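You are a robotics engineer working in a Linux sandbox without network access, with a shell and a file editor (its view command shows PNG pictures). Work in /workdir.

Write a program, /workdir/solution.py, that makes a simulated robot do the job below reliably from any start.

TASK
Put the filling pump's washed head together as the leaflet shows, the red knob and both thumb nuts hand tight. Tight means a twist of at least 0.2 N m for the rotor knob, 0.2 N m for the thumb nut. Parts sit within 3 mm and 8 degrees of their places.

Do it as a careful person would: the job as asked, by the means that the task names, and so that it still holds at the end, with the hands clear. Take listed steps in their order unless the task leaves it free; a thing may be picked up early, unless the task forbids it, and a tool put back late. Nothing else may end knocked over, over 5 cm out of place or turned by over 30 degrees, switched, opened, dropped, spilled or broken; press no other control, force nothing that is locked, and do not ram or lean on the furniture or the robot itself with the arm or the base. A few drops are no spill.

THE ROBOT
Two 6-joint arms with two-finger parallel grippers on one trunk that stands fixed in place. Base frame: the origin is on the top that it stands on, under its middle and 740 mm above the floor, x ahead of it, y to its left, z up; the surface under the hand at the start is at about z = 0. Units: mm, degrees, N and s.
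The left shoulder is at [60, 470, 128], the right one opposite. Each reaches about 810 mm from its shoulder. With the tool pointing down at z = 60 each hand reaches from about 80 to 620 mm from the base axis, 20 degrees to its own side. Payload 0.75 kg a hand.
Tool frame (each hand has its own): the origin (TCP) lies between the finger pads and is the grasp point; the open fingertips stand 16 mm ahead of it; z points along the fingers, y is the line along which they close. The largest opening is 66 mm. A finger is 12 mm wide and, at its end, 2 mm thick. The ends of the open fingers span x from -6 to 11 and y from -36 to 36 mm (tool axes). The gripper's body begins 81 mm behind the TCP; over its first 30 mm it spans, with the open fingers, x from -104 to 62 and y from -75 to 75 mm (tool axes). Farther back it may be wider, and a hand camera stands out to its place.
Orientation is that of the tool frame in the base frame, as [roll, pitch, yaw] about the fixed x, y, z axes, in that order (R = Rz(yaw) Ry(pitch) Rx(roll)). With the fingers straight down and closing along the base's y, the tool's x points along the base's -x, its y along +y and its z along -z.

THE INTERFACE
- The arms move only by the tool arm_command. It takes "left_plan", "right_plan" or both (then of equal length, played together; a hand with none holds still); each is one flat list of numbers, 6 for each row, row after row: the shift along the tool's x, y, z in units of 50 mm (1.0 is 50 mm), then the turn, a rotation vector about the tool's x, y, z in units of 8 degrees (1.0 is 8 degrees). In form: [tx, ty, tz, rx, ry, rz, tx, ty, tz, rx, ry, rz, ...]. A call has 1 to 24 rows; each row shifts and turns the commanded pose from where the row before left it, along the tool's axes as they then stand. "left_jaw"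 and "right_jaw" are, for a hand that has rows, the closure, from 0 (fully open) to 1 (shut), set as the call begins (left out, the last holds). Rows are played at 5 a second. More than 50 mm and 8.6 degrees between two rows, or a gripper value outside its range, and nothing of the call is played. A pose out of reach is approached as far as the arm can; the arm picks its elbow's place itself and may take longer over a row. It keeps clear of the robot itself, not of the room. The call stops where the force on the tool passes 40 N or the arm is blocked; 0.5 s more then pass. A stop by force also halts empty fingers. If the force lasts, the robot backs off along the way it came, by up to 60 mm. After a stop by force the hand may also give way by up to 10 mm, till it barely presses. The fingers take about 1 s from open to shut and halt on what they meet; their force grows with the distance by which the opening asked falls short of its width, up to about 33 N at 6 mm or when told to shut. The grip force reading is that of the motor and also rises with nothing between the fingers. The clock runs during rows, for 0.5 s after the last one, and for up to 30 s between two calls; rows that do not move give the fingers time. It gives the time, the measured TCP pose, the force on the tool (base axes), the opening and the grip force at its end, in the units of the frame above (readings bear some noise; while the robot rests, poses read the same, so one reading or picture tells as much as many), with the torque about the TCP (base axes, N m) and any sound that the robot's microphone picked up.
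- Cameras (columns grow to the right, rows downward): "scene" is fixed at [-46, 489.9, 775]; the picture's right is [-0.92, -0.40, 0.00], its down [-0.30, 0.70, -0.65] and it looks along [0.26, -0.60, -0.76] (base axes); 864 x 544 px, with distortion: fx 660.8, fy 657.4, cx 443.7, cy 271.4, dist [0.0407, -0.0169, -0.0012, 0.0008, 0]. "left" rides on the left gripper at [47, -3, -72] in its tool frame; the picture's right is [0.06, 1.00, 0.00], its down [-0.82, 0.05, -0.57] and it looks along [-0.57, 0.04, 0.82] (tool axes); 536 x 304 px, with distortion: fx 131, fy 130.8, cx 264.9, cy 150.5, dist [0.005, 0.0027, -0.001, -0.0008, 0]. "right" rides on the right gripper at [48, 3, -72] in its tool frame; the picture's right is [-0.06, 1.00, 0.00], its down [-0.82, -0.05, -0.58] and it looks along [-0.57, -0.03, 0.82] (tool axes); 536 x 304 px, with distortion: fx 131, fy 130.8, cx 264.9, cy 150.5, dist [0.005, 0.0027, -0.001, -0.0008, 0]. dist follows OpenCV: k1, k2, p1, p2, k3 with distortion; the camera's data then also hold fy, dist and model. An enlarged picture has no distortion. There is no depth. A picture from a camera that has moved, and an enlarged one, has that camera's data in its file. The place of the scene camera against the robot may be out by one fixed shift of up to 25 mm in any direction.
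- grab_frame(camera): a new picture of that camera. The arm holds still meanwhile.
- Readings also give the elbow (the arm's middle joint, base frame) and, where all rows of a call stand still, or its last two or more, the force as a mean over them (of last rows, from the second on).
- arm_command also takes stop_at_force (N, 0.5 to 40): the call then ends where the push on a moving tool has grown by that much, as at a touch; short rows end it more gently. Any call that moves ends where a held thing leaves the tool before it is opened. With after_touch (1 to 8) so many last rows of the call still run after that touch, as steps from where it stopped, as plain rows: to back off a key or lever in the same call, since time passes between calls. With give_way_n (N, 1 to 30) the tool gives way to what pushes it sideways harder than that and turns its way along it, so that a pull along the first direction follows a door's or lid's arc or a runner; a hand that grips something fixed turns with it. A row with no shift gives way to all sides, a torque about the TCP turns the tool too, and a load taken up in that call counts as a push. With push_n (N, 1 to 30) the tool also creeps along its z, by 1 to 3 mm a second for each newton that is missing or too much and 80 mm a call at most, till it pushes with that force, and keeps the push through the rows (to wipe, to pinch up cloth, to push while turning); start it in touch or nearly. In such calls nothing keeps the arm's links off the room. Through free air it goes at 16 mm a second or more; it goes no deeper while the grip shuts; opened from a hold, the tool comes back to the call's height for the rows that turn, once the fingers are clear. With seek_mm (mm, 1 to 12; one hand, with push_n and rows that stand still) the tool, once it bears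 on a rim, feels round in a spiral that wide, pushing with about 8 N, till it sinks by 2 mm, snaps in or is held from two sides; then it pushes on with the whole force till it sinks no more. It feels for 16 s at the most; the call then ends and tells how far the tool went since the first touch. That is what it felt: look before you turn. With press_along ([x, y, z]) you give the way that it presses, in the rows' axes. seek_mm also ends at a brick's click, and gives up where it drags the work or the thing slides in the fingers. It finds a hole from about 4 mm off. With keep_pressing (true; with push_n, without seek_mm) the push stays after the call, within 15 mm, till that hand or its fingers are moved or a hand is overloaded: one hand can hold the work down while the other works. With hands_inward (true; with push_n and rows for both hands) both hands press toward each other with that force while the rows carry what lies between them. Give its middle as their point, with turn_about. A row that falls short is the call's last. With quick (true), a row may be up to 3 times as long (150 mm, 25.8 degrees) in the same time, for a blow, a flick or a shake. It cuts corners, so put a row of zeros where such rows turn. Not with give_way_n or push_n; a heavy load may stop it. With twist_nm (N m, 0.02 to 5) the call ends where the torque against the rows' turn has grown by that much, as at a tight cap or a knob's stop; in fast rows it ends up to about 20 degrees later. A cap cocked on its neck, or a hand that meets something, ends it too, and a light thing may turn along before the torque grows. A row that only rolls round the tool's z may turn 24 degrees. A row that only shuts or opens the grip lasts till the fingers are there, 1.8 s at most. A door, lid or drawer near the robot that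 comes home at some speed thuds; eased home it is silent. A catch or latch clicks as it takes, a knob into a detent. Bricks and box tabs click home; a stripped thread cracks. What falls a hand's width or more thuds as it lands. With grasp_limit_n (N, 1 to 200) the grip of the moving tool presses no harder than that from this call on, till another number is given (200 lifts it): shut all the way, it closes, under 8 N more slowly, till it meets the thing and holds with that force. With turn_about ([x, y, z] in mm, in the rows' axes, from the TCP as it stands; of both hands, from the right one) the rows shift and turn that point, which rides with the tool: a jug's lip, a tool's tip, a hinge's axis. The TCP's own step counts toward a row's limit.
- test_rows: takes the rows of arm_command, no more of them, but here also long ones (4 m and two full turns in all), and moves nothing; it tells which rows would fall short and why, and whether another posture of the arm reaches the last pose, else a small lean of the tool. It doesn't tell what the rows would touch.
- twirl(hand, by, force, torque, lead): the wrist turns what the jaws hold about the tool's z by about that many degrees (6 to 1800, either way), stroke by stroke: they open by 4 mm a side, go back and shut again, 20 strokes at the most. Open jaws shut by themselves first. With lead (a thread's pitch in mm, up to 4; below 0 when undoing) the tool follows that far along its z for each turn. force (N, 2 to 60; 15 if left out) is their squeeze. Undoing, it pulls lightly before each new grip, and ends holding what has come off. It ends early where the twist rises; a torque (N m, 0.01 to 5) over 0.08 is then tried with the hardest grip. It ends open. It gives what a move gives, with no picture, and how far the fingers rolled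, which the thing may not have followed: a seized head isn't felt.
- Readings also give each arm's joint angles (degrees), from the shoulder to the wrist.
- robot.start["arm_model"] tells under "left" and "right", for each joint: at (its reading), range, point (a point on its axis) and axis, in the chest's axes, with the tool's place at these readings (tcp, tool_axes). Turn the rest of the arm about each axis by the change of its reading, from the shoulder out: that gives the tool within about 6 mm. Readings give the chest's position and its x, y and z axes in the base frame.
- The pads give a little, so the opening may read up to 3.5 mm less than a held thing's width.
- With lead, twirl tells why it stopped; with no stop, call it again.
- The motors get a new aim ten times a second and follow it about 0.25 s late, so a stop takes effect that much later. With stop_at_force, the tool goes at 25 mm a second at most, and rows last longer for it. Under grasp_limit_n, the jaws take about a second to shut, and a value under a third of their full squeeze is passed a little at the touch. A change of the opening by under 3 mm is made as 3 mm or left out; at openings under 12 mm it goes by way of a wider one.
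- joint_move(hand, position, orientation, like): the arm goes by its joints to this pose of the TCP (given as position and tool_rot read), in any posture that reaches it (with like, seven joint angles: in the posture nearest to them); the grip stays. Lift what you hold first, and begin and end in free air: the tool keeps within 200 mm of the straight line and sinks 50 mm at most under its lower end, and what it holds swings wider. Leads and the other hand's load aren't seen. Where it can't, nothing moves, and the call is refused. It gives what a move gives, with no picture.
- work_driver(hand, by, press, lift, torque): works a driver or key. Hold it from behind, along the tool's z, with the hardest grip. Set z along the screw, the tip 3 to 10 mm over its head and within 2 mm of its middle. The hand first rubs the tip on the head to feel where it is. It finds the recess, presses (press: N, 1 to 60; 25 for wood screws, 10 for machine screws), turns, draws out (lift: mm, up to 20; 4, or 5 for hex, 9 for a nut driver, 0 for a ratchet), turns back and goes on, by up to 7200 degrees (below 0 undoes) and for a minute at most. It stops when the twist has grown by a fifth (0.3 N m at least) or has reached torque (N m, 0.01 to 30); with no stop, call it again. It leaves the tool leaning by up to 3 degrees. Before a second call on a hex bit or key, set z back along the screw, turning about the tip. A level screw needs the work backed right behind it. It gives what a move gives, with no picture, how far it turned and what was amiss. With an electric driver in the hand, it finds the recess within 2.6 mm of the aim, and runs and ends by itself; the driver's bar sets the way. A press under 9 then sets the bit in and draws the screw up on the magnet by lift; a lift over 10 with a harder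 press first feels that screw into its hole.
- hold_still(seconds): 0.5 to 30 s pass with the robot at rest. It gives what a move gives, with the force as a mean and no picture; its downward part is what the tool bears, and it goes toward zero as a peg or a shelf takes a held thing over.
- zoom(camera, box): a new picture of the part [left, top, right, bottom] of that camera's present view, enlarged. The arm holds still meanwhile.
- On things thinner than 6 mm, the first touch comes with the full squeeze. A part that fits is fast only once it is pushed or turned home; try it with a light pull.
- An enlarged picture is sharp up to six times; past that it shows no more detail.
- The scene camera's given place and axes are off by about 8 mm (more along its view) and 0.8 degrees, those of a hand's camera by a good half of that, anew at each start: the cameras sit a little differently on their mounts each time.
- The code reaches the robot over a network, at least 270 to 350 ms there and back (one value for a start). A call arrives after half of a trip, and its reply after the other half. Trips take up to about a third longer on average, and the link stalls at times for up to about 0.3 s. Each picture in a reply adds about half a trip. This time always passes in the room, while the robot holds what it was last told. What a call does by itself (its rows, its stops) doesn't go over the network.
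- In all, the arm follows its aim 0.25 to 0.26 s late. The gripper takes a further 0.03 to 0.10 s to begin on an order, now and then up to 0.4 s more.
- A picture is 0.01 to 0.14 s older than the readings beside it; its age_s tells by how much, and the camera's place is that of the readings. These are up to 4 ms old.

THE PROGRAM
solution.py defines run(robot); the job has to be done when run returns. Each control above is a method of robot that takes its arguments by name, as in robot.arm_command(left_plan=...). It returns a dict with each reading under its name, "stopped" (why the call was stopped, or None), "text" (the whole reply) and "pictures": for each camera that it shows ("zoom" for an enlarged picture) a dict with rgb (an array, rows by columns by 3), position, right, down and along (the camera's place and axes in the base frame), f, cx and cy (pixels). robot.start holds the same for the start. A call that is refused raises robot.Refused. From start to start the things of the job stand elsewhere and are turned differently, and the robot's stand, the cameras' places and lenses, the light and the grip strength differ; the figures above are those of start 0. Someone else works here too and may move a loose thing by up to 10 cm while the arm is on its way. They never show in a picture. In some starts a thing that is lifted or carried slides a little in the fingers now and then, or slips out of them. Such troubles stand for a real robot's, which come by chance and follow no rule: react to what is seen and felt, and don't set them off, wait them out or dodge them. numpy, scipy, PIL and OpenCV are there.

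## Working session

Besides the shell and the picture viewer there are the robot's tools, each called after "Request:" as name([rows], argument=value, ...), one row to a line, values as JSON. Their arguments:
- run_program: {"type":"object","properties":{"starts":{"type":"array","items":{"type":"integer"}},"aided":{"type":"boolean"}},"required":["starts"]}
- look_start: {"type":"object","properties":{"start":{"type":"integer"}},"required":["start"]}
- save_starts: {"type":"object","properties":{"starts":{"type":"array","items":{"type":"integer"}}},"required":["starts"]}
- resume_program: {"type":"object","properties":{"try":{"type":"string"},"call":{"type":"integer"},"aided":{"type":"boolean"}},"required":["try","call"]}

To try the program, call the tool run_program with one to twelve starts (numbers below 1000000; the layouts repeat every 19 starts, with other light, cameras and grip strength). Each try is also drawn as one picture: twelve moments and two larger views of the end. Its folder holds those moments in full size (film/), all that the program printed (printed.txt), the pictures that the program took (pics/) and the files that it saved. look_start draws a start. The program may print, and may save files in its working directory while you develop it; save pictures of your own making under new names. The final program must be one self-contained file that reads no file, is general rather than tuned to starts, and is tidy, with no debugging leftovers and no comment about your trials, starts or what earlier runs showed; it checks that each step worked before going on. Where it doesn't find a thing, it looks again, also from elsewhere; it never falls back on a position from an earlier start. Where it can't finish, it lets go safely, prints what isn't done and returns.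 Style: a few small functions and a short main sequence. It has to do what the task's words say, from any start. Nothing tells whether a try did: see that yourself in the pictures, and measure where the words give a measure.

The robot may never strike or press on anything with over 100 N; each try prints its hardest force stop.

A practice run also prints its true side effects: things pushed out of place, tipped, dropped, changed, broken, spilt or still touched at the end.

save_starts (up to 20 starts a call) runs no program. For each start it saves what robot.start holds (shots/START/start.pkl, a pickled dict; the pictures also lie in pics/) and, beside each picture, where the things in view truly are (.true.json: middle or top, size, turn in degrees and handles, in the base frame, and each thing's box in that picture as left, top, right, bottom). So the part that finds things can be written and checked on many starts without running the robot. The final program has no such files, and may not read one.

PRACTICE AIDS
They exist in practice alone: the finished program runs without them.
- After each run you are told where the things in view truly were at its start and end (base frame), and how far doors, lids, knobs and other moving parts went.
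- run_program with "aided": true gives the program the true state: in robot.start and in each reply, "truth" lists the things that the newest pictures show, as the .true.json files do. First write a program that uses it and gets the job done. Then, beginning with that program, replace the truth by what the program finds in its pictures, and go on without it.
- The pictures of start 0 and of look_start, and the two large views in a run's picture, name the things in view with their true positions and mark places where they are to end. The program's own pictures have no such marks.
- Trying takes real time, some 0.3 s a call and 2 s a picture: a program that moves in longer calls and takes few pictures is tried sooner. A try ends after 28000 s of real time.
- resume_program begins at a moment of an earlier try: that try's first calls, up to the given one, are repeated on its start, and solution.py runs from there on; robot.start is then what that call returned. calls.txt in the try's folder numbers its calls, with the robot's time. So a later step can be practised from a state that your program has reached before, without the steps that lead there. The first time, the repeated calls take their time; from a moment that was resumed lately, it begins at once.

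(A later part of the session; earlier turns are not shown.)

Request:
run_program(starts=[38,39,40,41,42,43,44,45,46,47,48,49], aided=false)

```text
start 38: the program ran to its end; ended at 2240 s after 1599 calls; force stops 2, the hardest at 47 N; side effects: none; picture: runs/026_start38/film.png
truly, at the start (base frame, mm): filling pump middle [224.0, -56.0, 62.0], turned -94.0 degrees; pump rotor middle [340.0, 197.0, 24.0], turned 84.0 degrees; pump roller middle [100.0, 205.0, 8.0], turned 92.0 degrees; pump roller middle [211.0, 192.0, 16.0], turned -113.0 degrees; pump roller middle [102.0, 125.0, 8.0], turned 98.0 degrees; pump roller middle [135.0, 90.0, 16.0], turned -170.0 degrees; rotor disc middle [332.0, 88.0, 10.0], turned 81.0 degrees; tube track middle [305.0, -282.0, 29.0], turned 176.0 degrees; pump cover middle [118.0, -265.0, 18.0], turned 144.0 degrees; rotor knob middle [211.0, 123.0, 16.0], turned -180.0 degrees; thumb nut middle [208.0, 269.0, 8.0], turned 119.0 degrees; thumb nut middle [265.0, 132.0, 13.0], turned 81.0 degrees; teal t-shirt middle [493.0, 378.0, 44.0], its own corners (two of the hem, then the upper outer ends) [[587.0, 386.0, 4.0], [482.0, 359.0, 2.0], [573.0, 507.0, 12.0], [562.0, 318.0, 1.0]], the middle of its top edge [383.0, 410.0, 5.0], 12% lying open; filling pump leaflet middle [521.0, -120.0, 133.0], turned -92.0 degrees; rotor parts board middle [225.0, 165.0, 8.0], turned -90.0 degrees; track parts board middle [235.0, -265.0, 3.0], turned -90.0 degrees
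truly, at the end (base frame, mm): filling pump middle [224.0, -56.0, 62.0], turned -95.0 degrees; pump rotor middle [224.0, -56.0, 84.0], turned -5.0 degrees; rotor disc middle [224.0, -57.0, 101.0], turned -95.0 degrees; tube track middle [253.0, -59.0, 85.0], turned -95.0 degrees; pump cover middle [229.0, -56.0, 121.0], turned -94.0 degrees; rotor knob middle [224.0, -56.0, 116.0], turned -158.0 degrees; thumb nut middle [226.0, -106.0, 120.0], turned -47.0 degrees; thumb nut middle [261.0, -187.0, 18.0], turned -153.0 degrees; teal t-shirt middle [493.0, 378.0, 44.0], its own corners (two of the hem, then the upper outer ends) [[587.0, 386.0, 4.0], [482.0, 359.0, 2.0], [573.0, 507.0, 12.0], [562.0, 318.0, 1.0]], the middle of its top edge [383.0, 410.0, 5.0], 12% lying open; track parts board middle [235.0, -265.0, 3.0], turned -90.0 degrees; green t-shirt middle [482.0, -494.0, 46.0], its own corners (two of the hem, then the upper outer ends) [[383.0, -451.0, 2.0], [415.0, -469.0, 1.0], [385.0, -533.0, 30.0], [385.0, -519.0, 4.0]], the middle of its top edge [540.0, -515.0, 79.0], 12% lying open; rotor parts board middle [225.0, 165.0, 8.0], turned -90.0 degrees; filling pump leaflet middle [554.0, -110.0, 133.0], turned -90.0 degrees
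trying again: the thumb nut doesn't sit in its place
trying again: the thumb nut isn't where it was
trying again: the thumb nut isn't where it was
trying again: the thumb nut isn't where it was
trying again: the thumb nut isn't where it was
trying again: stopped in row 2 (right hand): the force on the tool passed its limit at 47 N (the readings are from after the stop); the commanded pose is now the measured one
trying again: stopped in row 4 (right hand): the force on the tool passed its limit at 40 N (the readings are from after the stop); the commanded pose is now the measured one
trying again: the thumb nut isn't where it was
trying again: the thumb nut isn't where it was
the thumb nut couldn't be fitted; not done: thumb nut

start 39: the program ran to its end; ended at 431 s after 341 calls; force stops 0; side effects: none; picture: runs/026_start39/film.png
truly, at the start (base frame, mm): filling pump middle [171.0, 41.0, 62.0], turned 98.0 degrees; pump rotor middle [280.0, 310.0, 26.0], turned -78.0 degrees; pump roller middle [111.0, 366.0, 10.0], turned -24.0 degrees; pump roller middle [172.0, 262.0, 16.0], turned 81.0 degrees; pump roller middle [98.0, 272.0, 8.0], turned 106.0 degrees; pump roller middle [173.0, 350.0, 16.0], turned 96.0 degrees; rotor disc middle [263.0, 205.0, 11.0], turned 179.0 degrees; tube track middle [304.0, -165.0, 29.0], turned -90.0 degrees; pump cover middle [190.0, -138.0, 19.0], turned -74.0 degrees; rotor knob middle [217.0, 325.0, 16.0], turned -90.0 degrees; thumb nut middle [217.0, 265.0, 13.0], turned -90.0 degrees; thumb nut middle [124.0, 319.0, 13.0], turned 176.0 degrees; teal t-shirt middle [493.0, 477.0, 44.0], its own corners (two of the hem, then the upper outer ends) [[587.0, 486.0, 4.0], [483.0, 458.0,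 2.0], [574.0, 606.0, 12.0], [562.0, 418.0, 1.0]], the middle of its top edge [383.0, 510.0, 5.0], 12% lying open; rotor parts board middle [225.0, 265.0, 8.0], turned -90.0 degrees; green t-shirt middle [481.0, -394.0, 46.0], its own corners (two of the hem, then the upper outer ends) [[383.0, -351.0, 2.0], [415.0, -370.0, 1.0], [385.0, -434.0, 30.0], [385.0, -419.0, 4.0]], the middle of its top edge [540.0, -415.0, 79.0], 12% lying open; track parts board middle [235.0, -165.0, 3.0], turned -90.0 degrees
truly, at the end (base frame, mm): filling pump middle [171.0, 41.0, 62.0], turned 98.0 degrees; pump rotor middle [171.0, 41.0, 84.0], turned -82.0 degrees; pump roller middle [111.0, 366.0, 10.0], turned -24.0 degrees; pump roller middle [209.0, 218.0, 16.0], turned 79.0 degrees; pump roller middle [98.0, 272.0, 8.0], turned 106.0 degrees; pump roller middle [173.0, 350.0, 16.0], turned 96.0 degrees; rotor disc middle [263.0, 205.0, 11.0], turned 179.0 degrees; tube track middle [304.0, -165.0, 29.0], turned -90.0 degrees; pump cover middle [190.0, -138.0, 19.0], turned -74.0 degrees; rotor knob middle [217.0, 325.0, 16.0], turned -90.0 degrees; thumb nut middle [217.0, 265.0, 13.0], turned -90.0 degrees; thumb nut middle [124.0, 319.0, 13.0], turned 176.0 degrees; green t-shirt middle [481.0, -394.0, 46.0], its own corners (two of the hem, then the upper outer ends) [[383.0, -351.0, 2.0], [415.0, -370.0, 1.0], [385.0, -434.0, 30.0], [385.0, -419.0, 4.0]], the middle of its top edge [540.0, -415.0, 79.0], 12% lying open; rotor parts board middle [225.0, 265.0, 8.0], turned -90.0 degrees; teal t-shirt middle [493.0, 477.0, 44.0], its own corners (two of the hem, then the upper outer ends) [[587.0, 486.0, 4.0], [483.0, 458.0, 2.0], [574.0, 606.0, 12.0], [562.0, 418.0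, 1.0]], the middle of its top edge [383.0, 510.0, 5.0], 12% lying open; track parts board middle [235.0, -165.0, 3.0], turned -90.0 degrees
trying again: the roller isn't where it was
trying again: the left arm fell short
trying again: the left arm fell short
trying again: the left arm fell short
trying again: the left arm fell short
trying again: the left arm fell short
trying again: the left arm fell short
trying again: the left arm fell short
the roller couldn't be fitted; not done: roller, roller, roller, roller, disc, knob, track, cover, thumb nut, thumb nut

start 40: the program ran to its end; ended at 1295 s after 865 calls; force stops 0; side effects: none; picture: runs/026_start40/film.png
truly, at the start (base frame, mm): filling pump middle [221.0, -60.0, 62.0], turned -86.0 degrees; pump rotor middle [323.0, 237.0, 26.0], turned -58.0 degrees; pump roller middle [141.0, 207.0, 16.0], turned 170.0 degrees; pump roller middle [126.0, 98.0, 16.0], turned 170.0 degrees; pump roller middle [108.0, 268.0, 8.0], turned 52.0 degrees; pump roller middle [179.0, 259.0, 16.0], turned -124.0 degrees; rotor disc middle [237.0, 110.0, 11.0], turned -96.0 degrees; tube track middle [304.0, -265.0, 29.0], turned -90.0 degrees; pump cover middle [141.0, -323.0, 19.0], turned 138.0 degrees; rotor knob middle [231.0, 290.0, 12.0], turned -175.0 degrees; thumb nut middle [186.0, 186.0, 13.0], turned -70.0 degrees; thumb nut middle [170.0, 118.0, 13.0], turned 141.0 degrees; teal t-shirt middle [493.0, 377.0, 44.0], its own corners (two of the hem, then the upper outer ends) [[587.0, 386.0, 4.0], [483.0, 358.0, 2.0], [574.0, 506.0, 12.0], [562.0, 318.0, 1.0]], the middle of its top edge [383.0, 410.0, 5.0], 12% lying open; green t-shirt middle [481.0, -494.0, 46.0], its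 own corners (two of the hem, then the upper outer ends) [[383.0, -451.0, 2.0], [415.0, -470.0, 1.0], [385.0, -534.0, 30.0], [385.0, -519.0, 4.0]], the middle of its top edge [540.0, -515.0, 79.0], 12% lying open; rotor parts board middle [225.0, 165.0, 8.0], turned -90.0 degrees; track parts board middle [235.0, -265.0, 3.0], turned -90.0 degrees
truly, at the end (base frame, mm): filling pump middle [221.0, -60.0, 62.0], turned -86.0 degrees; pump rotor middle [221.0, -59.0, 84.0], turned -176.0 degrees; pump roller middle [203.0, -60.0, 86.0], turned 108.0 degrees; rotor disc middle [221.0, -59.0, 101.0], turned -87.0 degrees; tube track middle [250.0, -58.0, 85.0], turned -86.0 degrees; pump cover middle [226.0, -59.0, 120.0], turned -87.0 degrees; rotor knob middle [221.0, -60.0, 116.0], turned 142.0 degrees; thumb nut middle [231.0, -109.0, 120.0], turned 37.0 degrees; thumb nut middle [224.0, -9.0, 120.0], turned 152.0 degrees; teal t-shirt middle [493.0, 377.0, 44.0], its own corners (two of the hem, then the upper outer ends) [[587.0, 386.0, 4.0], [483.0, 358.0, 2.0], [574.0, 506.0, 12.0], [562.0, 318.0, 1.0]], the middle of its top edge [383.0, 410.0, 5.0], 12% lying open; track parts board middle [235.0, -265.0, 3.0], turned -90.0 degrees; green t-shirt middle [481.0, -494.0, 46.0], its own corners (two of the hem, then the upper outer ends) [[383.0, -451.0, 2.0], [415.0, -470.0, 1.0], [385.0, -534.0, 30.0], [385.0, -519.0, 4.0]], the middle of its top edge [540.0, -515.0, 79.0], 12% lying open; rotor parts board middle [225.0, 165.0, 8.0], turned -90.0 degrees; filling pump leaflet middle [498.0, 14.0, 133.0], turned -91.0 degrees

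start 41: the program ran to its end; ended at 1383 s after 915 calls; force stops 0; side effects: none; picture: runs/026_start41/film.png
truly, at the start (base frame, mm): filling pump middle [230.0, -52.0, 62.0], turned -94.0 degrees; pump rotor middle [273.0, 255.0, 26.0], turned 83.0 degrees; pump roller middle [135.0, 247.0, 16.0], turned -13.0 degrees; pump roller middle [199.0, 226.0, 16.0], turned 123.0 degrees; pump roller middle [165.0, 143.0, 16.0], turned -90.0 degrees; pump roller middle [127.0, 138.0, 16.0], turned -169.0 degrees; rotor disc middle [335.0, 153.0, 10.0], turned -113.0 degrees; tube track middle [298.0, -361.0, 29.0], turned -60.0 degrees; pump cover middle [162.0, -218.0, 19.0], turned -4.0 degrees; rotor knob middle [159.0, 79.0, 16.0], turned 140.0 degrees; thumb nut middle [217.0, 165.0, 13.0], turned -90.0 degrees; thumb nut middle [214.0, 93.0, 13.0], turned 85.0 degrees; filling pump leaflet middle [496.0, 24.0, 133.0], turned -92.0 degrees; teal t-shirt middle [493.0, 378.0, 44.0], its own corners (two of the hem, then the upper outer ends) [[587.0, 386.0, 4.0], [482.0, 359.0, 2.0], [573.0, 507.0, 12.0], [562.0, 318.0, 1.0]], the middle of its top edge [383.0, 410.0, 5.0], 12% lying open; track parts board middle [235.0, -265.0, 3.0], turned -90.0 degrees; rotor parts board middle [225.0, 165.0, 8.0], turned -90.0 degrees
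truly, at the end (base frame, mm): filling pump middle [230.0, -52.0, 62.0], turned -94.0 degrees; pump rotor middle [230.0, -52.0, 84.0], turned -92.0 degrees; pump roller middle [229.0, -70.0, 86.0], turned 111.0 degrees; pump roller middle [231.0, -34.0, 86.0], turned -108.0 degrees; pump roller middle [212.0, -52.0, 86.0], turned 67.0 degrees; rotor disc middle [231.0, -52.0, 101.0], turned -3.0 degrees; tube track middle [259.0, -53.0, 85.0], turned -93.0 degrees; pump cover middle [235.0, -52.0, 120.0], turned -93.0 degrees; rotor knob middle [230.0, -52.0, 116.0], turned 72.0 degrees; thumb nut middle [233.0, -102.0, 120.0], turned 23.0 degrees; thumb nut middle [239.0, -2.0, 120.0], turned -1.0 degrees; teal t-shirt middle [493.0, 378.0, 44.0], its own corners (two of the hem, then the upper outer ends) [[587.0, 386.0, 4.0], [482.0, 359.0, 2.0], [573.0, 507.0, 12.0], [562.0, 318.0, 1.0]], the middle of its top edge [383.0, 410.0, 5.0], 12% lying open; green t-shirt middle [482.0, -494.0, 46.0], its own corners (two of the hem, then the upper outer ends) [[383.0, -451.0, 2.0], [415.0, -469.0, 1.0], [385.0, -533.0, 30.0], [385.0, -519.0, 4.0]], the middle of its top edge [540.0, -515.0, 79.0], 12% lying open; track parts board middle [235.0, -265.0, 3.0], turned -90.0 degrees; rotor parts board middle [224.0, 166.0, 8.0], turned -90.0 degrees; filling pump leaflet middle [496.0, 24.0, 133.0], turned -92.0 degrees
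trying again: stopped in row 21 (left hand): the held thing left the tool; the commanded pose is now the measured one

start 42: the program ran to its end; ended at 1304 s after 857 calls; force stops 0; side effects: none; picture: runs/026_start42/film.png
truly, at the start (base frame, mm): filling pump middle [225.0, -50.0, 62.0], turned -90.0 degrees; pump rotor middle [130.0, 262.0, 25.0], turned -141.0 degrees; pump roller middle [216.0, 116.0, 16.0], turned 52.0 degrees; pump roller middle [349.0, 213.0, 8.0], turned 89.0 degrees; pump roller middle [204.0, 54.0, 8.0], turned 176.0 degrees; pump roller middle [165.0, 97.0, 16.0], turned -90.0 degrees; rotor disc middle [280.0, 120.0, 11.0], turned -110.0 degrees; tube track middle [304.0, -281.0, 29.0], turned 92.0 degrees; pump cover middle [158.0, -261.0, 19.0], turned 55.0 degrees; rotor knob middle [217.0, 225.0, 16.0], turned -90.0 degrees; thumb nut middle [112.0, 159.0, 10.0], turned 116.0 degrees; thumb nut middle [112.0, 107.0, 10.0], turned 154.0 degrees; rotor parts board middle [225.0, 165.0, 8.0], turned -90.0 degrees; teal t-shirt middle [493.0, 377.0, 44.0], its own corners (two of the hem, then the upper outer ends) [[587.0, 386.0, 4.0], [483.0, 358.0, 2.0], [574.0, 506.0, 12.0], [562.0, 318.0, 1.0]], the middle of its top edge [383.0, 410.0, 5.0], 12% lying open; green t-shirt middle [481.0, -494.0, 46.0], its own corners (two of the hem, then the upper outer ends) [[383.0, -451.0, 2.0], [415.0, -470.0, 1.0], [385.0, -534.0, 30.0], [385.0, -519.0, 4.0]], the middle of its top edge [540.0, -515.0, 79.0], 12% lying open; track parts board middle [239.0, -267.0, 3.0], turned -82.0 degrees
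truly, at the end (base frame, mm): filling pump middle [225.0, -50.0, 62.0], turned -90.0 degrees; pump roller middle [244.0, -50.0, 86.0], turned -170.0 degrees; pump roller middle [207.0, -49.0, 86.0], turned -39.0 degrees; pump roller middle [226.0, -31.0, 86.0], turned 35.0 degrees; rotor disc middle [225.0, -50.0, 101.0], turned -91.0 degrees; tube track middle [254.0, -50.0, 85.0], turned -91.0 degrees; pump cover middle [230.0, -50.0, 120.0], turned -91.0 degrees; rotor knob middle [225.0, -50.0, 116.0], turned -67.0 degrees; thumb nut middle [231.0, -100.0, 120.0], turned 163.0 degrees; thumb nut middle [231.0, 0.0, 120.0], turned -175.0 degrees; teal t-shirt middle [493.0, 377.0, 44.0], its own corners (two of the hem, then the upper outer ends) [[587.0, 386.0, 4.0], [483.0, 358.0, 2.0], [574.0, 506.0, 12.0], [562.0, 318.0, 1.0]], the middle of its top edge [383.0, 410.0, 5.0], 12% lying open; track parts board middle [239.0, -267.0, 3.0], turned -82.0 degrees; green t-shirt middle [481.0, -494.0, 46.0], its own corners (two of the hem, then the upper outer ends) [[383.0, -451.0, 2.0], [415.0, -470.0, 1.0], [385.0, -534.0, 30.0], [385.0, -519.0, 4.0]], the middle of its top edge [540.0, -515.0, 79.0], 12% lying open; rotor parts board middle [225.0, 165.0, 8.0], turned -90.0 degrees

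start 43: the program ran to its end; ended at 1378 s after 902 calls; force stops 0; side effects: none; picture: runs/026_start43/film.png
truly, at the start (base frame, mm): filling pump middle [225.0, -50.0, 62.0], turned -90.0 degrees; pump rotor middle [280.0, 210.0, 26.0], turned -78.0 degrees; pump roller middle [220.0, 55.0, 8.0], turned 5.0 degrees; pump roller middle [99.0, 102.0, 8.0], turned 93.0 degrees; pump roller middle [107.0, 122.0, 8.0], turned 128.0 degrees; pump roller middle [164.0, 257.0, 16.0], turned -11.0 degrees; rotor disc middle [329.0, 119.0, 11.0], turned 167.0 degrees; tube track middle [289.0, -228.0, 29.0], turned 76.0 degrees; pump cover middle [143.0, -267.0, 19.0], turned 57.0 degrees; rotor knob middle [206.0, 197.0, 16.0], turned 32.0 degrees; thumb nut middle [113.0, 201.0, 10.0], turned 82.0 degrees; thumb nut middle [217.0, 105.0, 13.0], turned -90.0 degrees; teal t-shirt middle [493.0, 377.0, 44.0], its own corners (two of the hem, then the upper outer ends) [[587.0, 386.0, 4.0], [483.0, 358.0, 2.0], [574.0, 506.0, 12.0], [562.0, 318.0, 1.0]], the middle of its top edge [383.0, 410.0, 5.0], 12% lying open; filling pump leaflet middle [492.0, -118.0, 133.0], turned -91.0 degrees; rotor parts board middle [225.0, 165.0, 8.0], turned -90.0 degrees; track parts board middle [235.0, -265.0, 3.0], turned -90.0 degrees
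truly, at the end (base frame, mm): filling pump middle [225.0, -50.0, 62.0], turned -90.0 degrees; pump rotor middle [225.0, -50.0, 84.0], turned -180.0 degrees; pump roller middle [207.0, -50.0, 86.0], turned -36.0 degrees; rotor disc middle [225.0, -49.0, 101.0], turned 0.0 degrees; tube track middle [255.0, -50.0, 85.0], turned -90.0 degrees; pump cover middle [230.0, -50.0, 120.0], turned -90.0 degrees; rotor knob middle [225.0, -50.0, 116.0], turned -174.0 degrees; thumb nut middle [231.0, -100.0, 120.0], turned 177.0 degrees; thumb nut middle [231.0, 0.0, 120.0], turned 12.0 degrees; teal t-shirt middle [493.0, 377.0, 44.0], its own corners (two of the hem, then the upper outer ends) [[587.0, 386.0, 4.0], [483.0, 358.0, 2.0], [574.0, 506.0, 12.0], [562.0, 318.0, 1.0]], the middle of its top edge [383.0, 410.0, 5.0], 12% lying open; track parts board middle [235.0, -265.0, 3.0], turned -90.0 degrees; green t-shirt middle [481.0, -494.0, 46.0], its own corners (two of the hem, then the upper outer ends) [[383.0, -451.0, 2.0], [415.0, -470.0, 1.0], [385.0, -534.0, 30.0], [385.0, -519.0, 4.0]], the middle of its top edge [540.0, -515.0, 79.0], 12% lying open; rotor parts board middle [224.0, 165.0, 8.0], turned -90.0 degrees; filling pump leaflet middle [492.0, -118.0, 133.0], turned -91.0 degrees
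trying again: the right arm fell short
trying again: the right arm fell short

start 44: the program ran to its end; ended at 1162 s after 799 calls; force stops 0; side effects: none; picture: runs/026_start44/film.png
truly, at the start (base frame, mm): filling pump middle [225.0, 0.0, 62.0], turned -90.0 degrees; pump rotor middle [315.0, 303.0, 26.0], turned -53.0 degrees; pump roller middle [327.0, 226.0, 16.0], turned 126.0 degrees; pump roller middle [126.0, 247.0, 16.0], turned -90.0 degrees; pump roller middle [135.0, 320.0, 10.0], turned -180.0 degrees; pump roller middle [246.0, 254.0, 16.0], turned 46.0 degrees; rotor disc middle [297.0, 135.0, 11.0], turned 58.0 degrees; tube track middle [292.0, -166.0, 29.0], turned 98.0 degrees; pump cover middle [120.0, -204.0, 19.0], turned 90.0 degrees; rotor knob middle [93.0, 213.0, 12.0], turned 79.0 degrees; thumb nut middle [169.0, 266.0, 13.0], turned -43.0 degrees; thumb nut middle [193.0, 144.0, 13.0], turned -173.0 degrees; teal t-shirt middle [493.0, 427.0, 44.0], its own corners (two of the hem, then the upper outer ends) [[587.0, 436.0, 4.0], [483.0, 408.0, 2.0], [574.0, 556.0, 12.0], [562.0, 368.0, 1.0]], the middle of its top edge [383.0, 460.0, 5.0], 12% lying open; green t-shirt middle [481.0, -444.0, 46.0], its own corners (two of the hem, then the upper outer ends) [[383.0, -401.0, 2.0], [415.0, -420.0, 1.0], [385.0, -484.0, 30.0], [385.0, -469.0, 4.0]], the middle of its top edge [540.0, -465.0, 79.0], 12% lying open; track parts board middle [235.0, -215.0, 3.0], turned -90.0 degrees; rotor parts board middle [225.0, 215.0, 8.0], turned -90.0 degrees
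truly, at the end (base frame, mm): filling pump middle [225.0, 0.0, 62.0], turned -90.0 degrees; pump rotor middle [225.0, 0.0, 84.0], turned -1.0 degrees; pump roller middle [243.0, 0.0, 86.0], turned -56.0 degrees; pump roller middle [206.0, 1.0, 86.0], turned 86.0 degrees; pump roller middle [225.0, 19.0, 86.0], turned 1.0 degrees; rotor disc middle [224.0, 1.0, 101.0], turned -91.0 degrees; tube track middle [254.0, 0.0, 85.0], turned -90.0 degrees; pump cover middle [230.0, 0.0, 120.0], turned -90.0 degrees; rotor knob middle [225.0, 0.0, 116.0], turned -35.0 degrees; thumb nut middle [231.0, -50.0, 120.0], turned -162.0 degrees; thumb nut middle [231.0, 50.0, 120.0], turned 157.0 degrees; teal t-shirt middle [493.0, 427.0, 44.0], its own corners (two of the hem, then the upper outer ends) [[587.0, 436.0, 4.0], [483.0, 408.0, 2.0], [574.0, 556.0, 12.0], [562.0, 368.0, 1.0]], the middle of its top edge [383.0, 460.0, 5.0], 12% lying open; green t-shirt middle [481.0, -444.0, 46.0], its own corners (two of the hem, then the upper outer ends) [[383.0, -401.0, 2.0], [415.0, -420.0, 1.0], [385.0, -484.0, 30.0], [385.0, -469.0, 4.0]], the middle of its top edge [540.0, -465.0, 79.0], 12% lying open; track parts board middle [235.0, -215.0, 3.0], turned -90.0 degrees; rotor parts board middle [225.0, 216.0, 8.0], turned -90.0 degrees; filling pump leaflet middle [496.0, -91.0, 133.0], turned -95.0 degrees
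trying again: the thumb nut isn't where it was

start 45: the program ran to its end; ended at 1204 s after 833 calls; force stops 0; side effects: none; picture: runs/026_start45/film.png
truly, at the start (base frame, mm): filling pump middle [225.0, -50.0, 62.0], turned -90.0 degrees; pump rotor middle [124.0, 108.0, 26.0], turned 0.0 degrees; pump roller middle [260.0, 95.0, 16.0], turned -87.0 degrees; pump roller middle [322.0, 157.0, 16.0], turned -54.0 degrees; pump roller middle [340.0, 211.0, 10.0], turned 125.0 degrees; pump roller middle [213.0, 164.0, 16.0], turned 76.0 degrees; rotor disc middle [333.0, 104.0, 10.0], turned 95.0 degrees; tube track middle [302.0, -218.0, 29.0], turned -92.0 degrees; pump cover middle [164.0, -287.0, 19.0], turned -123.0 degrees; rotor knob middle [271.0, 141.0, 16.0], turned -29.0 degrees; thumb nut middle [114.0, 229.0, 10.0], turned 149.0 degrees; thumb nut middle [232.0, 230.0, 13.0], turned -144.0 degrees; rotor parts board middle [225.0, 165.0, 8.0], turned -90.0 degrees; filling pump leaflet middle [513.0, -87.0, 133.0], turned -94.0 degrees; teal t-shirt middle [493.0, 377.0, 44.0], its own corners (two of the hem, then the upper outer ends) [[587.0, 386.0, 4.0], [483.0, 358.0, 2.0], [574.0, 506.0, 12.0], [562.0, 318.0, 1.0]], the middle of its top edge [383.0, 410.0, 5.0], 12% lying open; track parts board middle [235.0, -265.0, 3.0], turned -90.0 degrees
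truly, at the end (base frame, mm): filling pump middle [225.0, -49.0, 62.0], turned -90.0 degrees; pump rotor middle [225.0, -50.0, 84.0], turned 89.0 degrees; pump roller middle [243.0, -50.0, 86.0], turned -12.0 degrees; pump roller middle [225.0, -68.0, 86.0], turned -100.0 degrees; pump roller middle [207.0, -50.0, 86.0], turned 141.0 degrees; pump roller middle [225.0, -32.0, 86.0], turned 47.0 degrees; rotor disc middle [225.0, -50.0, 101.0], turned -1.0 degrees; tube track middle [254.0, -50.0, 85.0], turned -90.0 degrees; pump cover middle [229.0, -49.0, 120.0], turned -90.0 degrees; rotor knob middle [225.0, -49.0, 116.0], turned -22.0 degrees; thumb nut middle [231.0, 1.0, 120.0], turned -149.0 degrees; thumb nut middle [230.0, -99.0, 120.0], turned -59.0 degrees; teal t-shirt middle [493.0, 377.0, 44.0], its own corners (two of the hem, then the upper outer ends) [[587.0, 386.0, 4.0], [483.0, 358.0, 2.0], [574.0, 506.0, 12.0], [562.0, 318.0, 1.0]], the middle of its top edge [383.0, 410.0, 5.0], 12% lying open; track parts board middle [235.0, -265.0, 3.0], turned -90.0 degrees; green t-shirt middle [481.0, -494.0, 46.0], its own corners (two of the hem, then the upper outer ends) [[383.0, -451.0, 2.0], [415.0, -470.0, 1.0], [385.0, -534.0, 30.0], [385.0, -519.0, 4.0]], the middle of its top edge [540.0, -515.0, 79.0], 12% lying open; rotor parts board middle [225.0, 165.0, 8.0], turned -90.0 degrees
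trying again: the right arm fell short
trying again: the right arm fell short

start 46: the program ran to its end; ended at 1299 s after 822 calls; force stops 0; side effects: none; picture: runs/026_start46/film.png
truly, at the start (base frame, mm): filling pump middle [340.0, 4.0, 62.0], turned -6.0 degrees; pump rotor middle [404.0, 291.0, 26.0], turned -10.0 degrees; pump roller middle [261.0, 126.0, 16.0], turned 33.0 degrees; pump roller middle [257.0, 291.0, 16.0], turned 141.0 degrees; pump roller middle [368.0, 230.0, 16.0], turned -106.0 degrees; pump roller middle [221.0, 149.0, 16.0], turned -164.0 degrees; rotor disc middle [380.0, 170.0, 11.0], turned -110.0 degrees; tube track middle [404.0, -215.0, 29.0], turned -90.0 degrees; pump cover middle [253.0, -258.0, 19.0], turned 176.0 degrees; rotor knob middle [254.0, 227.0, 16.0], turned 77.0 degrees; thumb nut middle [316.0, 228.0, 13.0], turned 95.0 degrees; thumb nut middle [303.0, 151.0, 13.0], turned -149.0 degrees; rotor parts board middle [325.0, 215.0, 8.0], turned -90.0 degrees; teal t-shirt middle [593.0, 427.0, 44.0], its own corners (two of the hem, then the upper outer ends) [[687.0, 436.0, 4.0], [583.0, 408.0, 2.0], [674.0, 556.0, 12.0], [662.0, 368.0, 1.0]], the middle of its top edge [483.0, 460.0, 5.0], 12% lying open; green t-shirt middle [581.0, -444.0, 46.0], its own corners (two of the hem, then the upper outer ends) [[483.0, -401.0, 2.0], [515.0, -420.0, 1.0], [485.0, -484.0, 30.0], [485.0, -469.0, 4.0]], the middle of its top edge [640.0, -465.0, 79.0], 12% lying open; track parts board middle [335.0, -215.0, 3.0], turned -90.0 degrees
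truly, at the end (base frame, mm): filling pump middle [340.0, 4.0, 62.0], turned -6.0 degrees; pump rotor middle [340.0, 4.0, 84.0], turned -6.0 degrees; pump roller middle [322.0, 6.0, 86.0], turned 117.0 degrees; pump roller middle [342.0, 22.0, 86.0], turned -103.0 degrees; pump roller middle [338.0, -14.0, 86.0], turned -34.0 degrees; pump roller middle [358.0, 2.0, 86.0], turned -96.0 degrees; rotor disc middle [340.0, 4.0, 101.0], turned 83.0 degrees; tube track middle [343.0, 33.0, 85.0], turned -7.0 degrees; pump cover middle [340.0, 9.0, 120.0], turned -7.0 degrees; rotor knob middle [340.0, 4.0, 116.0], turned 137.0 degrees; thumb nut middle [291.0, 16.0, 120.0], turned 108.0 degrees; thumb nut middle [390.0, 5.0, 120.0], turned -64.0 degrees; rotor parts board middle [316.0, 218.0, 8.0], turned -90.0 degrees; track parts board middle [335.0, -215.0, 3.0], turned -90.0 degrees; teal t-shirt middle [593.0, 427.0, 44.0], its own corners (two of the hem, then the upper outer ends) [[687.0, 436.0, 4.0], [583.0, 408.0, 2.0], [674.0, 556.0, 12.0], [662.0, 368.0, 1.0]], the middle of its top edge [483.0, 460.0, 5.0], 12% lying open; green t-shirt middle [581.0, -444.0, 46.0], its own corners (two of the hem, then the upper outer ends) [[483.0, -401.0, 2.0], [515.0, -420.0, 1.0], [485.0, -484.0, 30.0], [485.0, -469.0, 4.0]], the middle of its top edge [640.0, -465.0, 79.0], 12% lying open
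trying again: the knob wasn't caught
trying again: the knob wasn't caught

start 47: the program ran to its end; ended at 1183 s after 822 calls; force stops 0; side effects: none; picture: runs/026_start47/film.png
truly, at the start (base frame, mm): filling pump middle [171.0, -37.0, 62.0], turned -89.0 degrees; pump rotor middle [265.0, 258.0, 26.0], turned 32.0 degrees; pump roller middle [138.0, 259.0, 16.0], turned -115.0 degrees; pump roller middle [177.0, 175.0, 16.0], turned 169.0 degrees; pump roller middle [278.0, 121.0, 16.0], turned 67.0 degrees; pump roller middle [50.0, 174.0, 8.0], turned 85.0 degrees; rotor disc middle [197.0, 102.0, 11.0], turned 91.0 degrees; tube track middle [308.0, -327.0, 29.0], turned 14.0 degrees; pump cover middle [117.0, -287.0, 19.0], turned -68.0 degrees; rotor knob middle [75.0, 216.0, 16.0], turned 32.0 degrees; thumb nut middle [248.0, 182.0, 13.0], turned -91.0 degrees; thumb nut middle [80.0, 134.0, 13.0], turned 93.0 degrees; teal t-shirt middle [443.0, 377.0, 44.0], its own corners (two of the hem, then the upper outer ends) [[537.0, 386.0, 4.0], [433.0, 358.0, 2.0], [524.0, 506.0, 12.0], [512.0, 318.0, 1.0]], the middle of its top edge [333.0, 410.0, 5.0], 12% lying open; green t-shirt middle [431.0, -494.0, 46.0], its own corners (two of the hem, then the upper outer ends) [[333.0, -451.0, 2.0], [365.0, -470.0, 1.0], [335.0, -534.0, 30.0], [335.0, -519.0, 4.0]], the middle of its top edge [490.0, -515.0, 79.0], 12% lying open; track parts board middle [185.0, -265.0, 3.0], turned -90.0 degrees; rotor parts board middle [175.0, 165.0, 8.0], turned -90.0 degrees
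truly, at the end (base frame, mm): filling pump middle [170.0, -37.0, 62.0], turned -89.0 degrees; pump rotor middle [170.0, -38.0, 84.0], turned -89.0 degrees; pump roller middle [151.0, -38.0, 86.0], turned 127.0 degrees; rotor disc middle [170.0, -37.0, 101.0], turned 91.0 degrees; tube track middle [200.0, -37.0, 85.0], turned -89.0 degrees; pump cover middle [176.0, -37.0, 120.0], turned -89.0 degrees; rotor knob middle [170.0, -37.0, 116.0], turned -36.0 degrees; thumb nut middle [178.0, -87.0, 120.0], turned 138.0 degrees; thumb nut middle [175.0, 13.0, 120.0], turned 164.0 degrees; teal t-shirt middle [443.0, 377.0, 44.0], its own corners (two of the hem, then the upper outer ends) [[537.0, 386.0, 4.0], [433.0, 358.0, 2.0], [524.0, 506.0, 12.0], [512.0, 318.0, 1.0]], the middle of its top edge [333.0, 410.0, 5.0], 12% lying open; green t-shirt middle [431.0, -494.0, 46.0], its own corners (two of the hem, then the upper outer ends) [[333.0, -451.0, 2.0], [365.0, -470.0, 1.0], [335.0, -534.0, 30.0], [335.0, -519.0, 4.0]], the middle of its top edge [490.0, -515.0, 79.0], 12% lying open; track parts board middle [185.0, -265.0, 3.0], turned -90.0 degrees; rotor parts board middle [175.0, 165.0, 8.0], turned -90.0 degrees; filling pump leaflet middle [453.0, -17.0, 133.0], turned -86.0 degrees

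start 48: the program ran to its end; ended at 1289 s after 838 calls; force stops 0; side effects: none; picture: runs/026_start48/film.png
truly, at the start (base frame, mm): filling pump middle [275.0, -50.0, 62.0], turned -90.0 degrees; pump rotor middle [330.0, 210.0, 26.0], turned -78.0 degrees; pump roller middle [373.0, 268.0, 10.0], turned -159.0 degrees; pump roller middle [265.0, 125.0, 16.0], turned -132.0 degrees; pump roller middle [210.0, 278.0, 8.0], turned 10.0 degrees; pump roller middle [304.0, 51.0, 8.0], turned 178.0 degrees; rotor disc middle [375.0, 80.0, 11.0], turned -99.0 degrees; tube track middle [365.0, -228.0, 29.0], turned 77.0 degrees; pump cover middle [210.0, -294.0, 19.0], turned 137.0 degrees; rotor knob middle [267.0, 225.0, 16.0], turned -90.0 degrees; thumb nut middle [171.0, 188.0, 13.0], turned 144.0 degrees; thumb nut middle [251.0, 168.0, 13.0], turned 99.0 degrees; filling pump leaflet middle [556.0, 23.0, 133.0], turned -90.0 degrees; rotor parts board middle [275.0, 165.0, 8.0], turned -90.0 degrees; track parts board middle [287.0, -267.0, 3.0], turned -93.0 degrees; teal t-shirt middle [543.0, 377.0, 44.0], its own corners (two of the hem, then the upper outer ends) [[637.0, 386.0, 4.0], [533.0, 358.0, 2.0], [624.0, 506.0, 12.0], [612.0, 318.0, 1.0]], the middle of its top edge [433.0, 410.0, 5.0], 12% lying open
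truly, at the end (base frame, mm): filling pump middle [275.0, -50.0, 62.0], turned -90.0 degrees; pump rotor middle [275.0, -50.0, 84.0], turned -90.0 degrees; pump roller middle [293.0, -49.0, 86.0], turned 23.0 degrees; pump roller middle [274.0, -68.0, 86.0], turned -112.0 degrees; pump roller middle [274.0, -31.0, 86.0], turned -21.0 degrees; pump roller middle [256.0, -50.0, 86.0], turned 142.0 degrees; rotor disc middle [274.0, -49.0, 101.0], turned 89.0 degrees; tube track middle [304.0, -49.0, 85.0], turned -90.0 degrees; pump cover middle [280.0, -50.0, 120.0], turned -91.0 degrees; rotor knob middle [275.0, -50.0, 116.0], turned -55.0 degrees; thumb nut middle [281.0, 0.0, 120.0], turned 28.0 degrees; thumb nut middle [281.0, -100.0, 120.0], turned -57.0 degrees; track parts board middle [287.0, -267.0, 3.0], turned -93.0 degrees; teal t-shirt middle [543.0, 377.0, 44.0], its own corners (two of the hem, then the upper outer ends) [[637.0, 386.0, 4.0], [533.0, 358.0, 2.0], [624.0, 506.0, 12.0], [612.0, 318.0, 1.0]], the middle of its top edge [433.0, 410.0, 5.0], 12% lying open; green t-shirt middle [531.0, -494.0, 46.0], its own corners (two of the hem, then the upper outer ends) [[433.0, -451.0, 2.0], [465.0, -470.0, 1.0], [435.0, -534.0, 30.0], [435.0, -519.0, 4.0]], the middle of its top edge [590.0, -515.0, 79.0], 12% lying open; rotor parts board middle [275.0, 165.0, 8.0], turned -90.0 degrees

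start 49: the program ran to its end; ended at 1166 s after 823 calls; force stops 0; side effects: none; picture: runs/026_start49/film.png
truly, at the start (base frame, mm): filling pump middle [225.0, -50.0, 62.0], turned -90.0 degrees; pump rotor middle [316.0, 244.0, 26.0], turned -14.0 degrees; pump roller middle [187.0, 85.0, 16.0], turned -67.0 degrees; pump roller middle [102.0, 240.0, 8.0], turned -84.0 degrees; pump roller middle [222.0, 125.0, 16.0], turned 108.0 degrees; pump roller middle [133.0, 104.0, 16.0], turned 47.0 degrees; rotor disc middle [298.0, 95.0, 11.0], turned 24.0 degrees; tube track middle [304.0, -265.0, 29.0], turned -90.0 degrees; pump cover middle [166.0, -230.0, 19.0], turned -58.0 degrees; rotor knob middle [244.0, 202.0, 16.0], turned 2.0 degrees; thumb nut middle [321.0, 162.0, 13.0], turned 63.0 degrees; thumb nut middle [111.0, 176.0, 8.0], turned -62.0 degrees; teal t-shirt middle [493.0, 377.0, 44.0], its own corners (two of the hem, then the upper outer ends) [[587.0, 386.0, 4.0], [483.0, 358.0, 2.0], [574.0, 506.0, 12.0], [562.0, 318.0, 1.0]], the middle of its top edge [383.0, 410.0, 5.0], 12% lying open; green t-shirt middle [481.0, -494.0, 46.0], its own corners (two of the hem, then the upper outer ends) [[383.0, -451.0, 2.0], [415.0, -470.0, 1.0], [385.0, -534.0, 30.0], [385.0, -519.0, 4.0]], the middle of its top edge [540.0, -515.0, 79.0], 12% lying open; rotor parts board middle [225.0, 165.0, 8.0], turned -90.0 degrees; track parts board middle [235.0, -265.0, 3.0], turned -90.0 degrees
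truly, at the end (base frame, mm): filling pump middle [225.0, -50.0, 62.0], turned -90.0 degrees; pump rotor middle [225.0, -50.0, 84.0], turned 179.0 degrees; pump roller middle [207.0, -50.0, 86.0], turned -57.0 degrees; rotor disc middle [225.0, -50.0, 101.0], turned 179.0 degrees; tube track middle [254.0, -50.0, 85.0], turned -91.0 degrees; pump cover middle [230.0, -49.0, 120.0], turned -91.0 degrees; rotor knob middle [225.0, -50.0, 116.0], turned 18.0 degrees; thumb nut middle [231.0, -100.0, 120.0], turned -34.0 degrees; thumb nut middle [231.0, 0.0, 120.0], turned -178.0 degrees; teal t-shirt middle [493.0, 377.0, 44.0], its own corners (two of the hem, then the upper outer ends) [[587.0, 386.0, 4.0], [483.0, 358.0, 2.0], [574.0, 506.0, 12.0], [562.0, 318.0, 1.0]], the middle of its top edge [383.0, 410.0, 5.0], 12% lying open; track parts board middle [235.0, -265.0, 3.0], turned -90.0 degrees; green t-shirt middle [481.0, -494.0, 46.0], its own corners (two of the hem, then the upper outer ends) [[383.0, -451.0, 2.0], [415.0, -470.0, 1.0], [385.0, -534.0, 30.0], [385.0, -519.0, 4.0]], the middle of its top edge [540.0, -515.0, 79.0], 12% lying open; rotor parts board middle [225.0, 165.0, 8.0], turned -90.0 degrees; filling pump leaflet middle [497.0, -27.0, 133.0], turned -92.0 degrees
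trying again: the roller isn't where it was
```

```bash
cd /workdir; f=runs/026_start39/log.txt; n=$(grep -n 'fell short' $f | head -1 | cut -d: -f1); sed -n "$((n-32)),$((n+22))p" $f | cut -c1-330
```

```text
CHECKPOINT 1 call 150 t 226.8
===== roller 226.8
  plan left  0 0.0 final
  #153 232.5  L=13 L_jaw=0.59 | [171.9, 258.0, 72.7] F [0.5, -1.0, 4.8] M [0.21, -0.01, -0.04] g 27.0 0.0  
  #154 233.5  L=1 L_jaw=0.59 | [171.0, 259.2, 60.0] F [0.4, -1.8, 5.6] M [0.22, 0.06, -0.04] g 27.0 0.1  
    v70 ROLLER 0.18 n84 at [170.5 247.8  11.8] tilt 1.6 yaw 0.1
    INSP roller [170.2 261.5  17.1] 0.78 1 -> [170.5 247.8  11.8] 0.18 2
  TROUBLE the roller isn't where it was
  #156 235.2 joint hand=right position=[293.31494141601206, -401.3149415159722, 202.45778854584248] orientation=[179.3768783966584, -1.6778301427424336, 177.0116263310316] like=[15.5, -20.6, 0.0, 116.5, 1.1, 86.2, 18.3] | [291.2, -401.4, 198.9] F [-4.9, -0.8, -2.8] M [-0.01, -0.09, 0.02] g 65.9 0.0  
  #157 236.2 joint hand=left position=[172.19572841346772, 256.61448747149166, 62.1419611684571] orientation=[179.88971862804937, -2.0739211744637993, 28.095093594858678] like=[64.0, -11.9, 0.0, 137.4, -2.6, 55.2, -86.6] | [171.1, 259.9, 59.2] F [-0.5, 1.9, -0.8] M [-0.01, -0.09, -0.03] g 27.0 0.1  
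  #158 237.8  L=2 grasp_limit_n=200 L_jaw=0.47 | [170.7, 259.6, 59.3] F [-0.7, 1.6, -0.5] M [0.0, -0.1, -0.05] g 35.0 0.0  
  #159 239.2  L=3 | [171.5, 259.8, 98.8] F [-0.3, -0.1, -6.6] M [-0.2, -0.15, 0.0] g 35.0 0.0  
  #161 244.1  L=18 | [162.0, 81.8, 192.1] F [1.1, -2.1, 4.1] M [0.21, 0.11, 0.02] g 35.0 0.1  
  #162 245.1  L=1 | [162.4, 81.7, 180.0] F [0.3, -1.5, 4.7] M [0.2, 0.1, 0.04] g 35.0 0.1  
    v71 Group 0.66 n548 at [171.5  40.7  93.2] tilt 0.0 yaw 98.6
    pump left [-0.1 -0.9 -0. ] -0.0 z -0.0
    v72 ROLLER 0.24 n95 at [176.6  61.1  84.6] tilt 7.5 yaw 98.3
  #166 250.2  L=12 | [164.8, 82.3, 190.6] F [1.4, -5.8, 4.1] M [0.27, 0.12, 0.05] g 35.0 0.1  
  #167 251.3  L=1 | [162.4, 81.9, 181.5] F [1.5, -3.7, 3.8] M [0.29, 0.03, 0.01] g 35.0 0.0  
    v73 Group 0.68 n595 at [171.9  40.2  93.2] tilt 0.1 yaw 98.9
    pump left [-0.6 -0.3  0. ] 0.3 z -0.0
    v74 ROLLER 0.31 n84 at [174.2  56.1  81.4] tilt 3.1 yaw 98.9
  CHECK roller None
  #170 test left hand would fall short: (row 20: the arm would meet the robot's body; short by 8.0 mm and 0.0 degrees; ano
  #171 test left hand would fall short: (row 20: the arm would meet the robot's body; short by 8.0 mm and 0.0 degrees; ano
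  #174 test left hand would fall short: (row 20: the arm would meet the robot's body; short by 8.0 mm and 0.0 degrees; ano
  #175 test left hand would fall short: (row 20: the arm would meet the robot's body; short by 8.0 mm and 0.0 degrees; ano
  plan left  30 16.3 [219.7 103.4  62.5]
  #177 test left hand would fall short: (row 23: the arm would meet the robot's body; short by 12.0 mm and 0.0 degrees; no
  #178 test left hand would fall short: (row 23: the arm would meet the robot's body; short by 12.0 mm and 0.0 degrees; no
  #179 260.5  L=15 L_jaw=0.59 | [120.4, 355.3, 68.3] F [0.7, -1.9, 4.0] M [0.22, 0.05, -0.02] g 27.0 0.1  left hand out of reach, approached as far as the arm can: row 15 (row 15: the arm would meet the robot's body; short by 7.0 mm and 0.0 degrees)
  #180 261.5 joint hand=left position=[121.70613362307498, 352.48617079099654, 69.83703669537843] orientation=[177.65877907804727, -29.690185115993906, 119.00452479246161] like=[63.7, -10.9, 0.0, 141.1, -1.0, 80.3, 2.5] | [120.2, 355.5, 67.6] F [-0.8, 3.0, -2.8] M [-0.21, -0.02, 0.0] g 27.0 0.1  
  TROUBLE the left arm fell short
  #181 262.6 joint hand=right position=[292.92039820004163, -401.0126972942167, 202.05219082025593] orientation=[179.27817585002848, -1.678660543459029, 177.11154650604163] like=[15.5, -20.6, 0.0, 116.6, 1.3, 86.1, 18.3] | [291.6, -401.6, 199.0] F [0.3, 0.3, 1.0] M [0.0, 0.0, -0.02] g 65.9 0.0  
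  #182 263.6 joint hand=left position=[121.51115991077128, 352.67903419809545, 69.1281841532074] orientation=[177.65981323569412, -29.790135519553075, 119.10400060748074] like=[63.7, -10.8, 0.0, 141.1, -1.0, 80.2, 2.6] | [120.4, 355.3, 67.7] F [-1.7, 2.1, -1.6] M [-0.17, -0.02, 0.03] g 27.0 0.1  
  #183 265.1  L=2 grasp_limit_n=200 L_jaw=0.47 | [120.7, 355.3, 67.7] F [-1.6, 2.1, 1.7] M [0.27, 0.07, -0.03] g 35.0 0.0  
  #184 266.5  L=3 | [120.8, 355.0, 108.3] F [-0.4, 0.0, -6.6] M [-0.14, -0.2, -0.07] g 35.0 0.0  
  #186 269.7  L=10 | [163.1, 82.4, 193.7] F [-0.3, -1.0, 4.9] M [0.2, 0.16, -0.04] g 35.0 0.0  
  #187 270.8  L=1 | [163.3, 80.7, 182.3] F [-0.2, -1.7, 4.8] M [0.23, 0.12, 0.02] g 35.0 0.0  
    v75 Group 0.66 n554 at [171.6  40.7  93.2] tilt 0.1 yaw 98.5
    pump left [ 0.6  0.2 -0. ] -0.4 z -0.0
    v76 ROLLER 0.29 n99 at [176.9  61.1  83.9] tilt 9.5 yaw 98.1
  #191 275.8  L=12 | [164.5, 81.9, 192.8] F [0.5, -0.8, 4.4] M [0.16, 0.07, 0.01] g 35.0 0.1  
  #192 276.9  L=1 | [164.5, 82.2, 182.0] F [-0.4, -1.3, 4.9] M [0.24, 0.13, 0.02] g 35.0 0.0  
    v77 Group 0.68 n606 at [171.5  40.4  93.2] tilt 0.1 yaw 98.8
    pump left [-0.3  0.   0. ] 0.3 z -0.0
    v78 ROLLER 0.29 n113 at [174.1  55.1  88.1] tilt 14.2 yaw 99.1
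  CHECK roller None
  #195 test left hand would fall short: (row 20: the arm would meet the robot's body; short by 8.0 mm and 0.0 degrees; ano
  #196 test left hand would fall short: (row 20: the arm would meet the robot's body; short by 8.0 mm and 0.0 degrees; ano
  #199 test left hand would fall short: (row 20: the arm would meet the robot's body; short by 8.0 mm and 0.0 degrees; ano
  #200 test left hand would fall short: (row 20: the arm would meet the robot's body; short by 8.0 mm and 0.0 degrees; ano
  plan left  30 16.3 [219.5 103.5  62.6]
  #202 test left hand would fall short: (row 23: the arm would meet the robot's body; short by 12.0 mm and 0.0 degrees; no
  #203 test left hand would fall short: (row 23: the arm would meet the robot's body; short by 12.0 mm and 0.0 degrees; no
```

```bash
cd /workdir; for s in 43 45; do f=runs/026_start$s/log.txt; n=$(grep -n 'TROUBLE.*fell short' $f | head -1 | cut -d: -f1); echo "== $s"; sed -n "$((n-7)),$((n+8))p" $f | cut -c1-420; done
```

```text
== 43
  #719 1082.1  R=1 | [229.0, -101.3, 133.4] F [0.6, 1.5, -0.7] M [-0.21, 0.19, 0.29] g 23.0 33.2  
    tw 0.28 True
  #720 1083.2  R=1 | [229.0, -101.2, 133.4] F [-0.4, -0.8, -4.5] M [-0.04, -0.09, 0.43] g 23.0 33.7  
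    tw 0.43 True
  TWIST 0.4301670856074951 at -97
  #721 1084.9  R=2 grasp_limit_n=200 R_jaw=0.45 | [229.0, -101.1, 133.3] F [-1.0, -2.0, -1.6] M [0.22, -0.12, 0.0] g 36.0 0.1  right hand out of reach, approached as far as the arm can: row 1 (row 1: the arm can't take that pose from this posture; short by 0.0 mm and 3.0 degrees)
  #722 1086.0 joint hand=right position=[229.78399548743317, -99.52670099608824, 141.94961972759017] orientation=[-178.39453191049626, 1.3213823979123651, -19.172535982356465] like=[64.7, 11.0, 0.0, 94.2, 1.4, 74.7, -96.5] | [228.8, -101.5, 133.4] F [-0.8, -0.3, -1.9] M [0.02, -0.12, 0.02] g 36.0 0.0  
  TROUBLE the right arm fell short
  #723 1087.1 joint hand=right position=[229.58268265923616, -99.92811339172988, 142.0379502408297] orientation=[-178.4948352202872, 1.3216504054966942, -19.172533384760104] like=[64.7, 11.0, 0.0, 94.2, 1.4, 74.8, -96.5] | [228.9, -101.5, 133.5] F [1.0, 1.6, -1.2] M [-0.04, -0.04, -0.03] g 36.0 0.1  
  #724 1088.5  R=2 grasp_limit_n=200 R_jaw=0.33 | [228.9, -101.5, 133.6] F [0.3, 1.3, -0.6] M [-0.05, -0.07, -0.01] g 44.2 0.0  
  #725 1090.0  R=3 | [229.1, -101.5, 173.6] F [0.8, 2.3, -6.3] M [0.16, -0.16, 0.03] g 44.2 0.0  
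  #726 1091.0 joint hand=left position=[307.9352475575191, 405.85773905613604, 207.30209446324804] orientation=[177.14033298177546, 2.29760591191241, -178.36180541567975] like=[17.2, -20.0, 0.0, 115.4, -3.4, 84.3, 19.2] | [305.5, 406.3, 202.2] F [-4.2, 0.4, -4.7] M [-0.06, -0.28, 0.01] g 33.1 0.0  
  #728 1094.1  R=9 | [217.2, -125.2, 216.2] F [4.6, 9.1, 3.0] M [-0.29, 0.06, 0.05] g 44.2 0.0  
    v160 Group 0.61 n638 at [240.8 -51.2  97.1] tilt 0.1 yaw -90.2
    pump right [-0.4  0.3 -0. ] 0.4 z -0.2
    v161 NUT 0.61 n142 at [ 230.4 -102.3  120.2] tilt 2.7 yaw -90.1
== 45
  #449 633.0 joint hand=right position=[226.3031286811382, -49.42616907809172, 135.48174477423328] orientation=[-179.5383123683058, -0.4959683843352053, 48.66029925284334] like=[68.3, 20.1, 0.0, 82.2, 0.3, 78.5, -160.4] | [225.4, -51.8, 125.6] F [0.4, -1.5, -2.1] M [0.24, 0.13, 0.03] g 23.3 32.9  
    tw 0.03 False
  #450 634.0  R=1 | [225.4, -51.8, 125.6] F [-1.5, -8.4, -4.7] M [0.32, 0.19, 0.5] g 23.3 33.5  
    tw 0.51 True
  TWIST 0.5055431565748361 at -159
  #451 636.1  R=2 grasp_limit_n=200 R_jaw=0.45 | [225.3, -51.9, 125.6] F [-0.8, -4.0, -0.6] M [0.22, -0.03, -0.02] g 36.3 0.0  right hand out of reach, approached as far as the arm can: row 1 (row 1: the arm can't take that pose from this posture; short by 0.0 mm and 3.0 degrees)
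  #452 637.1 joint hand=right position=[226.20365757446748, -49.525426234485394, 135.4758105940775] orientation=[-179.49738534737816, -0.48123535080431, 46.960509490274525] like=[68.3, 20.1, 0.0, 82.2, 0.3, 78.5, -158.7] | [225.3, -51.9, 125.7] F [-0.8, -1.0, -0.9] M [-0.01, 0.05, -0.01] g 36.3 0.1  
  TROUBLE the right arm fell short
  #453 638.2 joint hand=right position=[226.20277067729276, -49.52767506300805, 135.5759661792302] orientation=[-179.49738719680994, -0.4812360770764018, 46.96049891733238] like=[68.3, 20.1, 0.0, 82.2, 0.3, 78.6, -158.7] | [225.2, -52.3, 125.7] F [-0.6, -0.7, -1.7] M [-0.01, 0.05, -0.02] g 36.3 0.1  
  #454 639.6  R=2 grasp_limit_n=200 R_jaw=0.33 | [225.2, -52.2, 125.8] F [-0.5, -0.8, -0.7] M [-0.02, 0.1, 0.02] g 44.3 0.0  
  #455 641.0  R=3 | [225.2, -51.5, 163.6] F [1.2, 2.5, -5.9] M [0.23, 0.01, 0.01] g 44.3 0.1  
  #456 642.1 joint hand=left position=[312.1483854621596, 395.4345599005122, 210.1839814912912] orientation=[-179.5954736471625, 3.98112547716095, 178.07289274092778] like=[17.0, -20.2, 0.0, 115.4, -0.7, 82.1, 15.0] | [309.3, 396.8, 204.7] F [-5.7, 2.4, -5.7] M [0.01, -0.33, 0.01] g 33.0 0.0  
  #458 646.7  R=17 | [216.4, -76.0, 208.8] F [3.4, 9.6, 3.1] M [-0.19, 0.2, 0.03] g 44.3 0.0  
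    v125 Group 0.54 n503 at [219.6 -49.4  93.3] tilt 0.2 yaw -89.6
    pump right [-0.3 -0.6 -0. ] 0.8 z 0.1
    v126 KNOB 0.68 n150 at [219.6 -49.7 116.2] tilt 2.3 yaw -89.6
```

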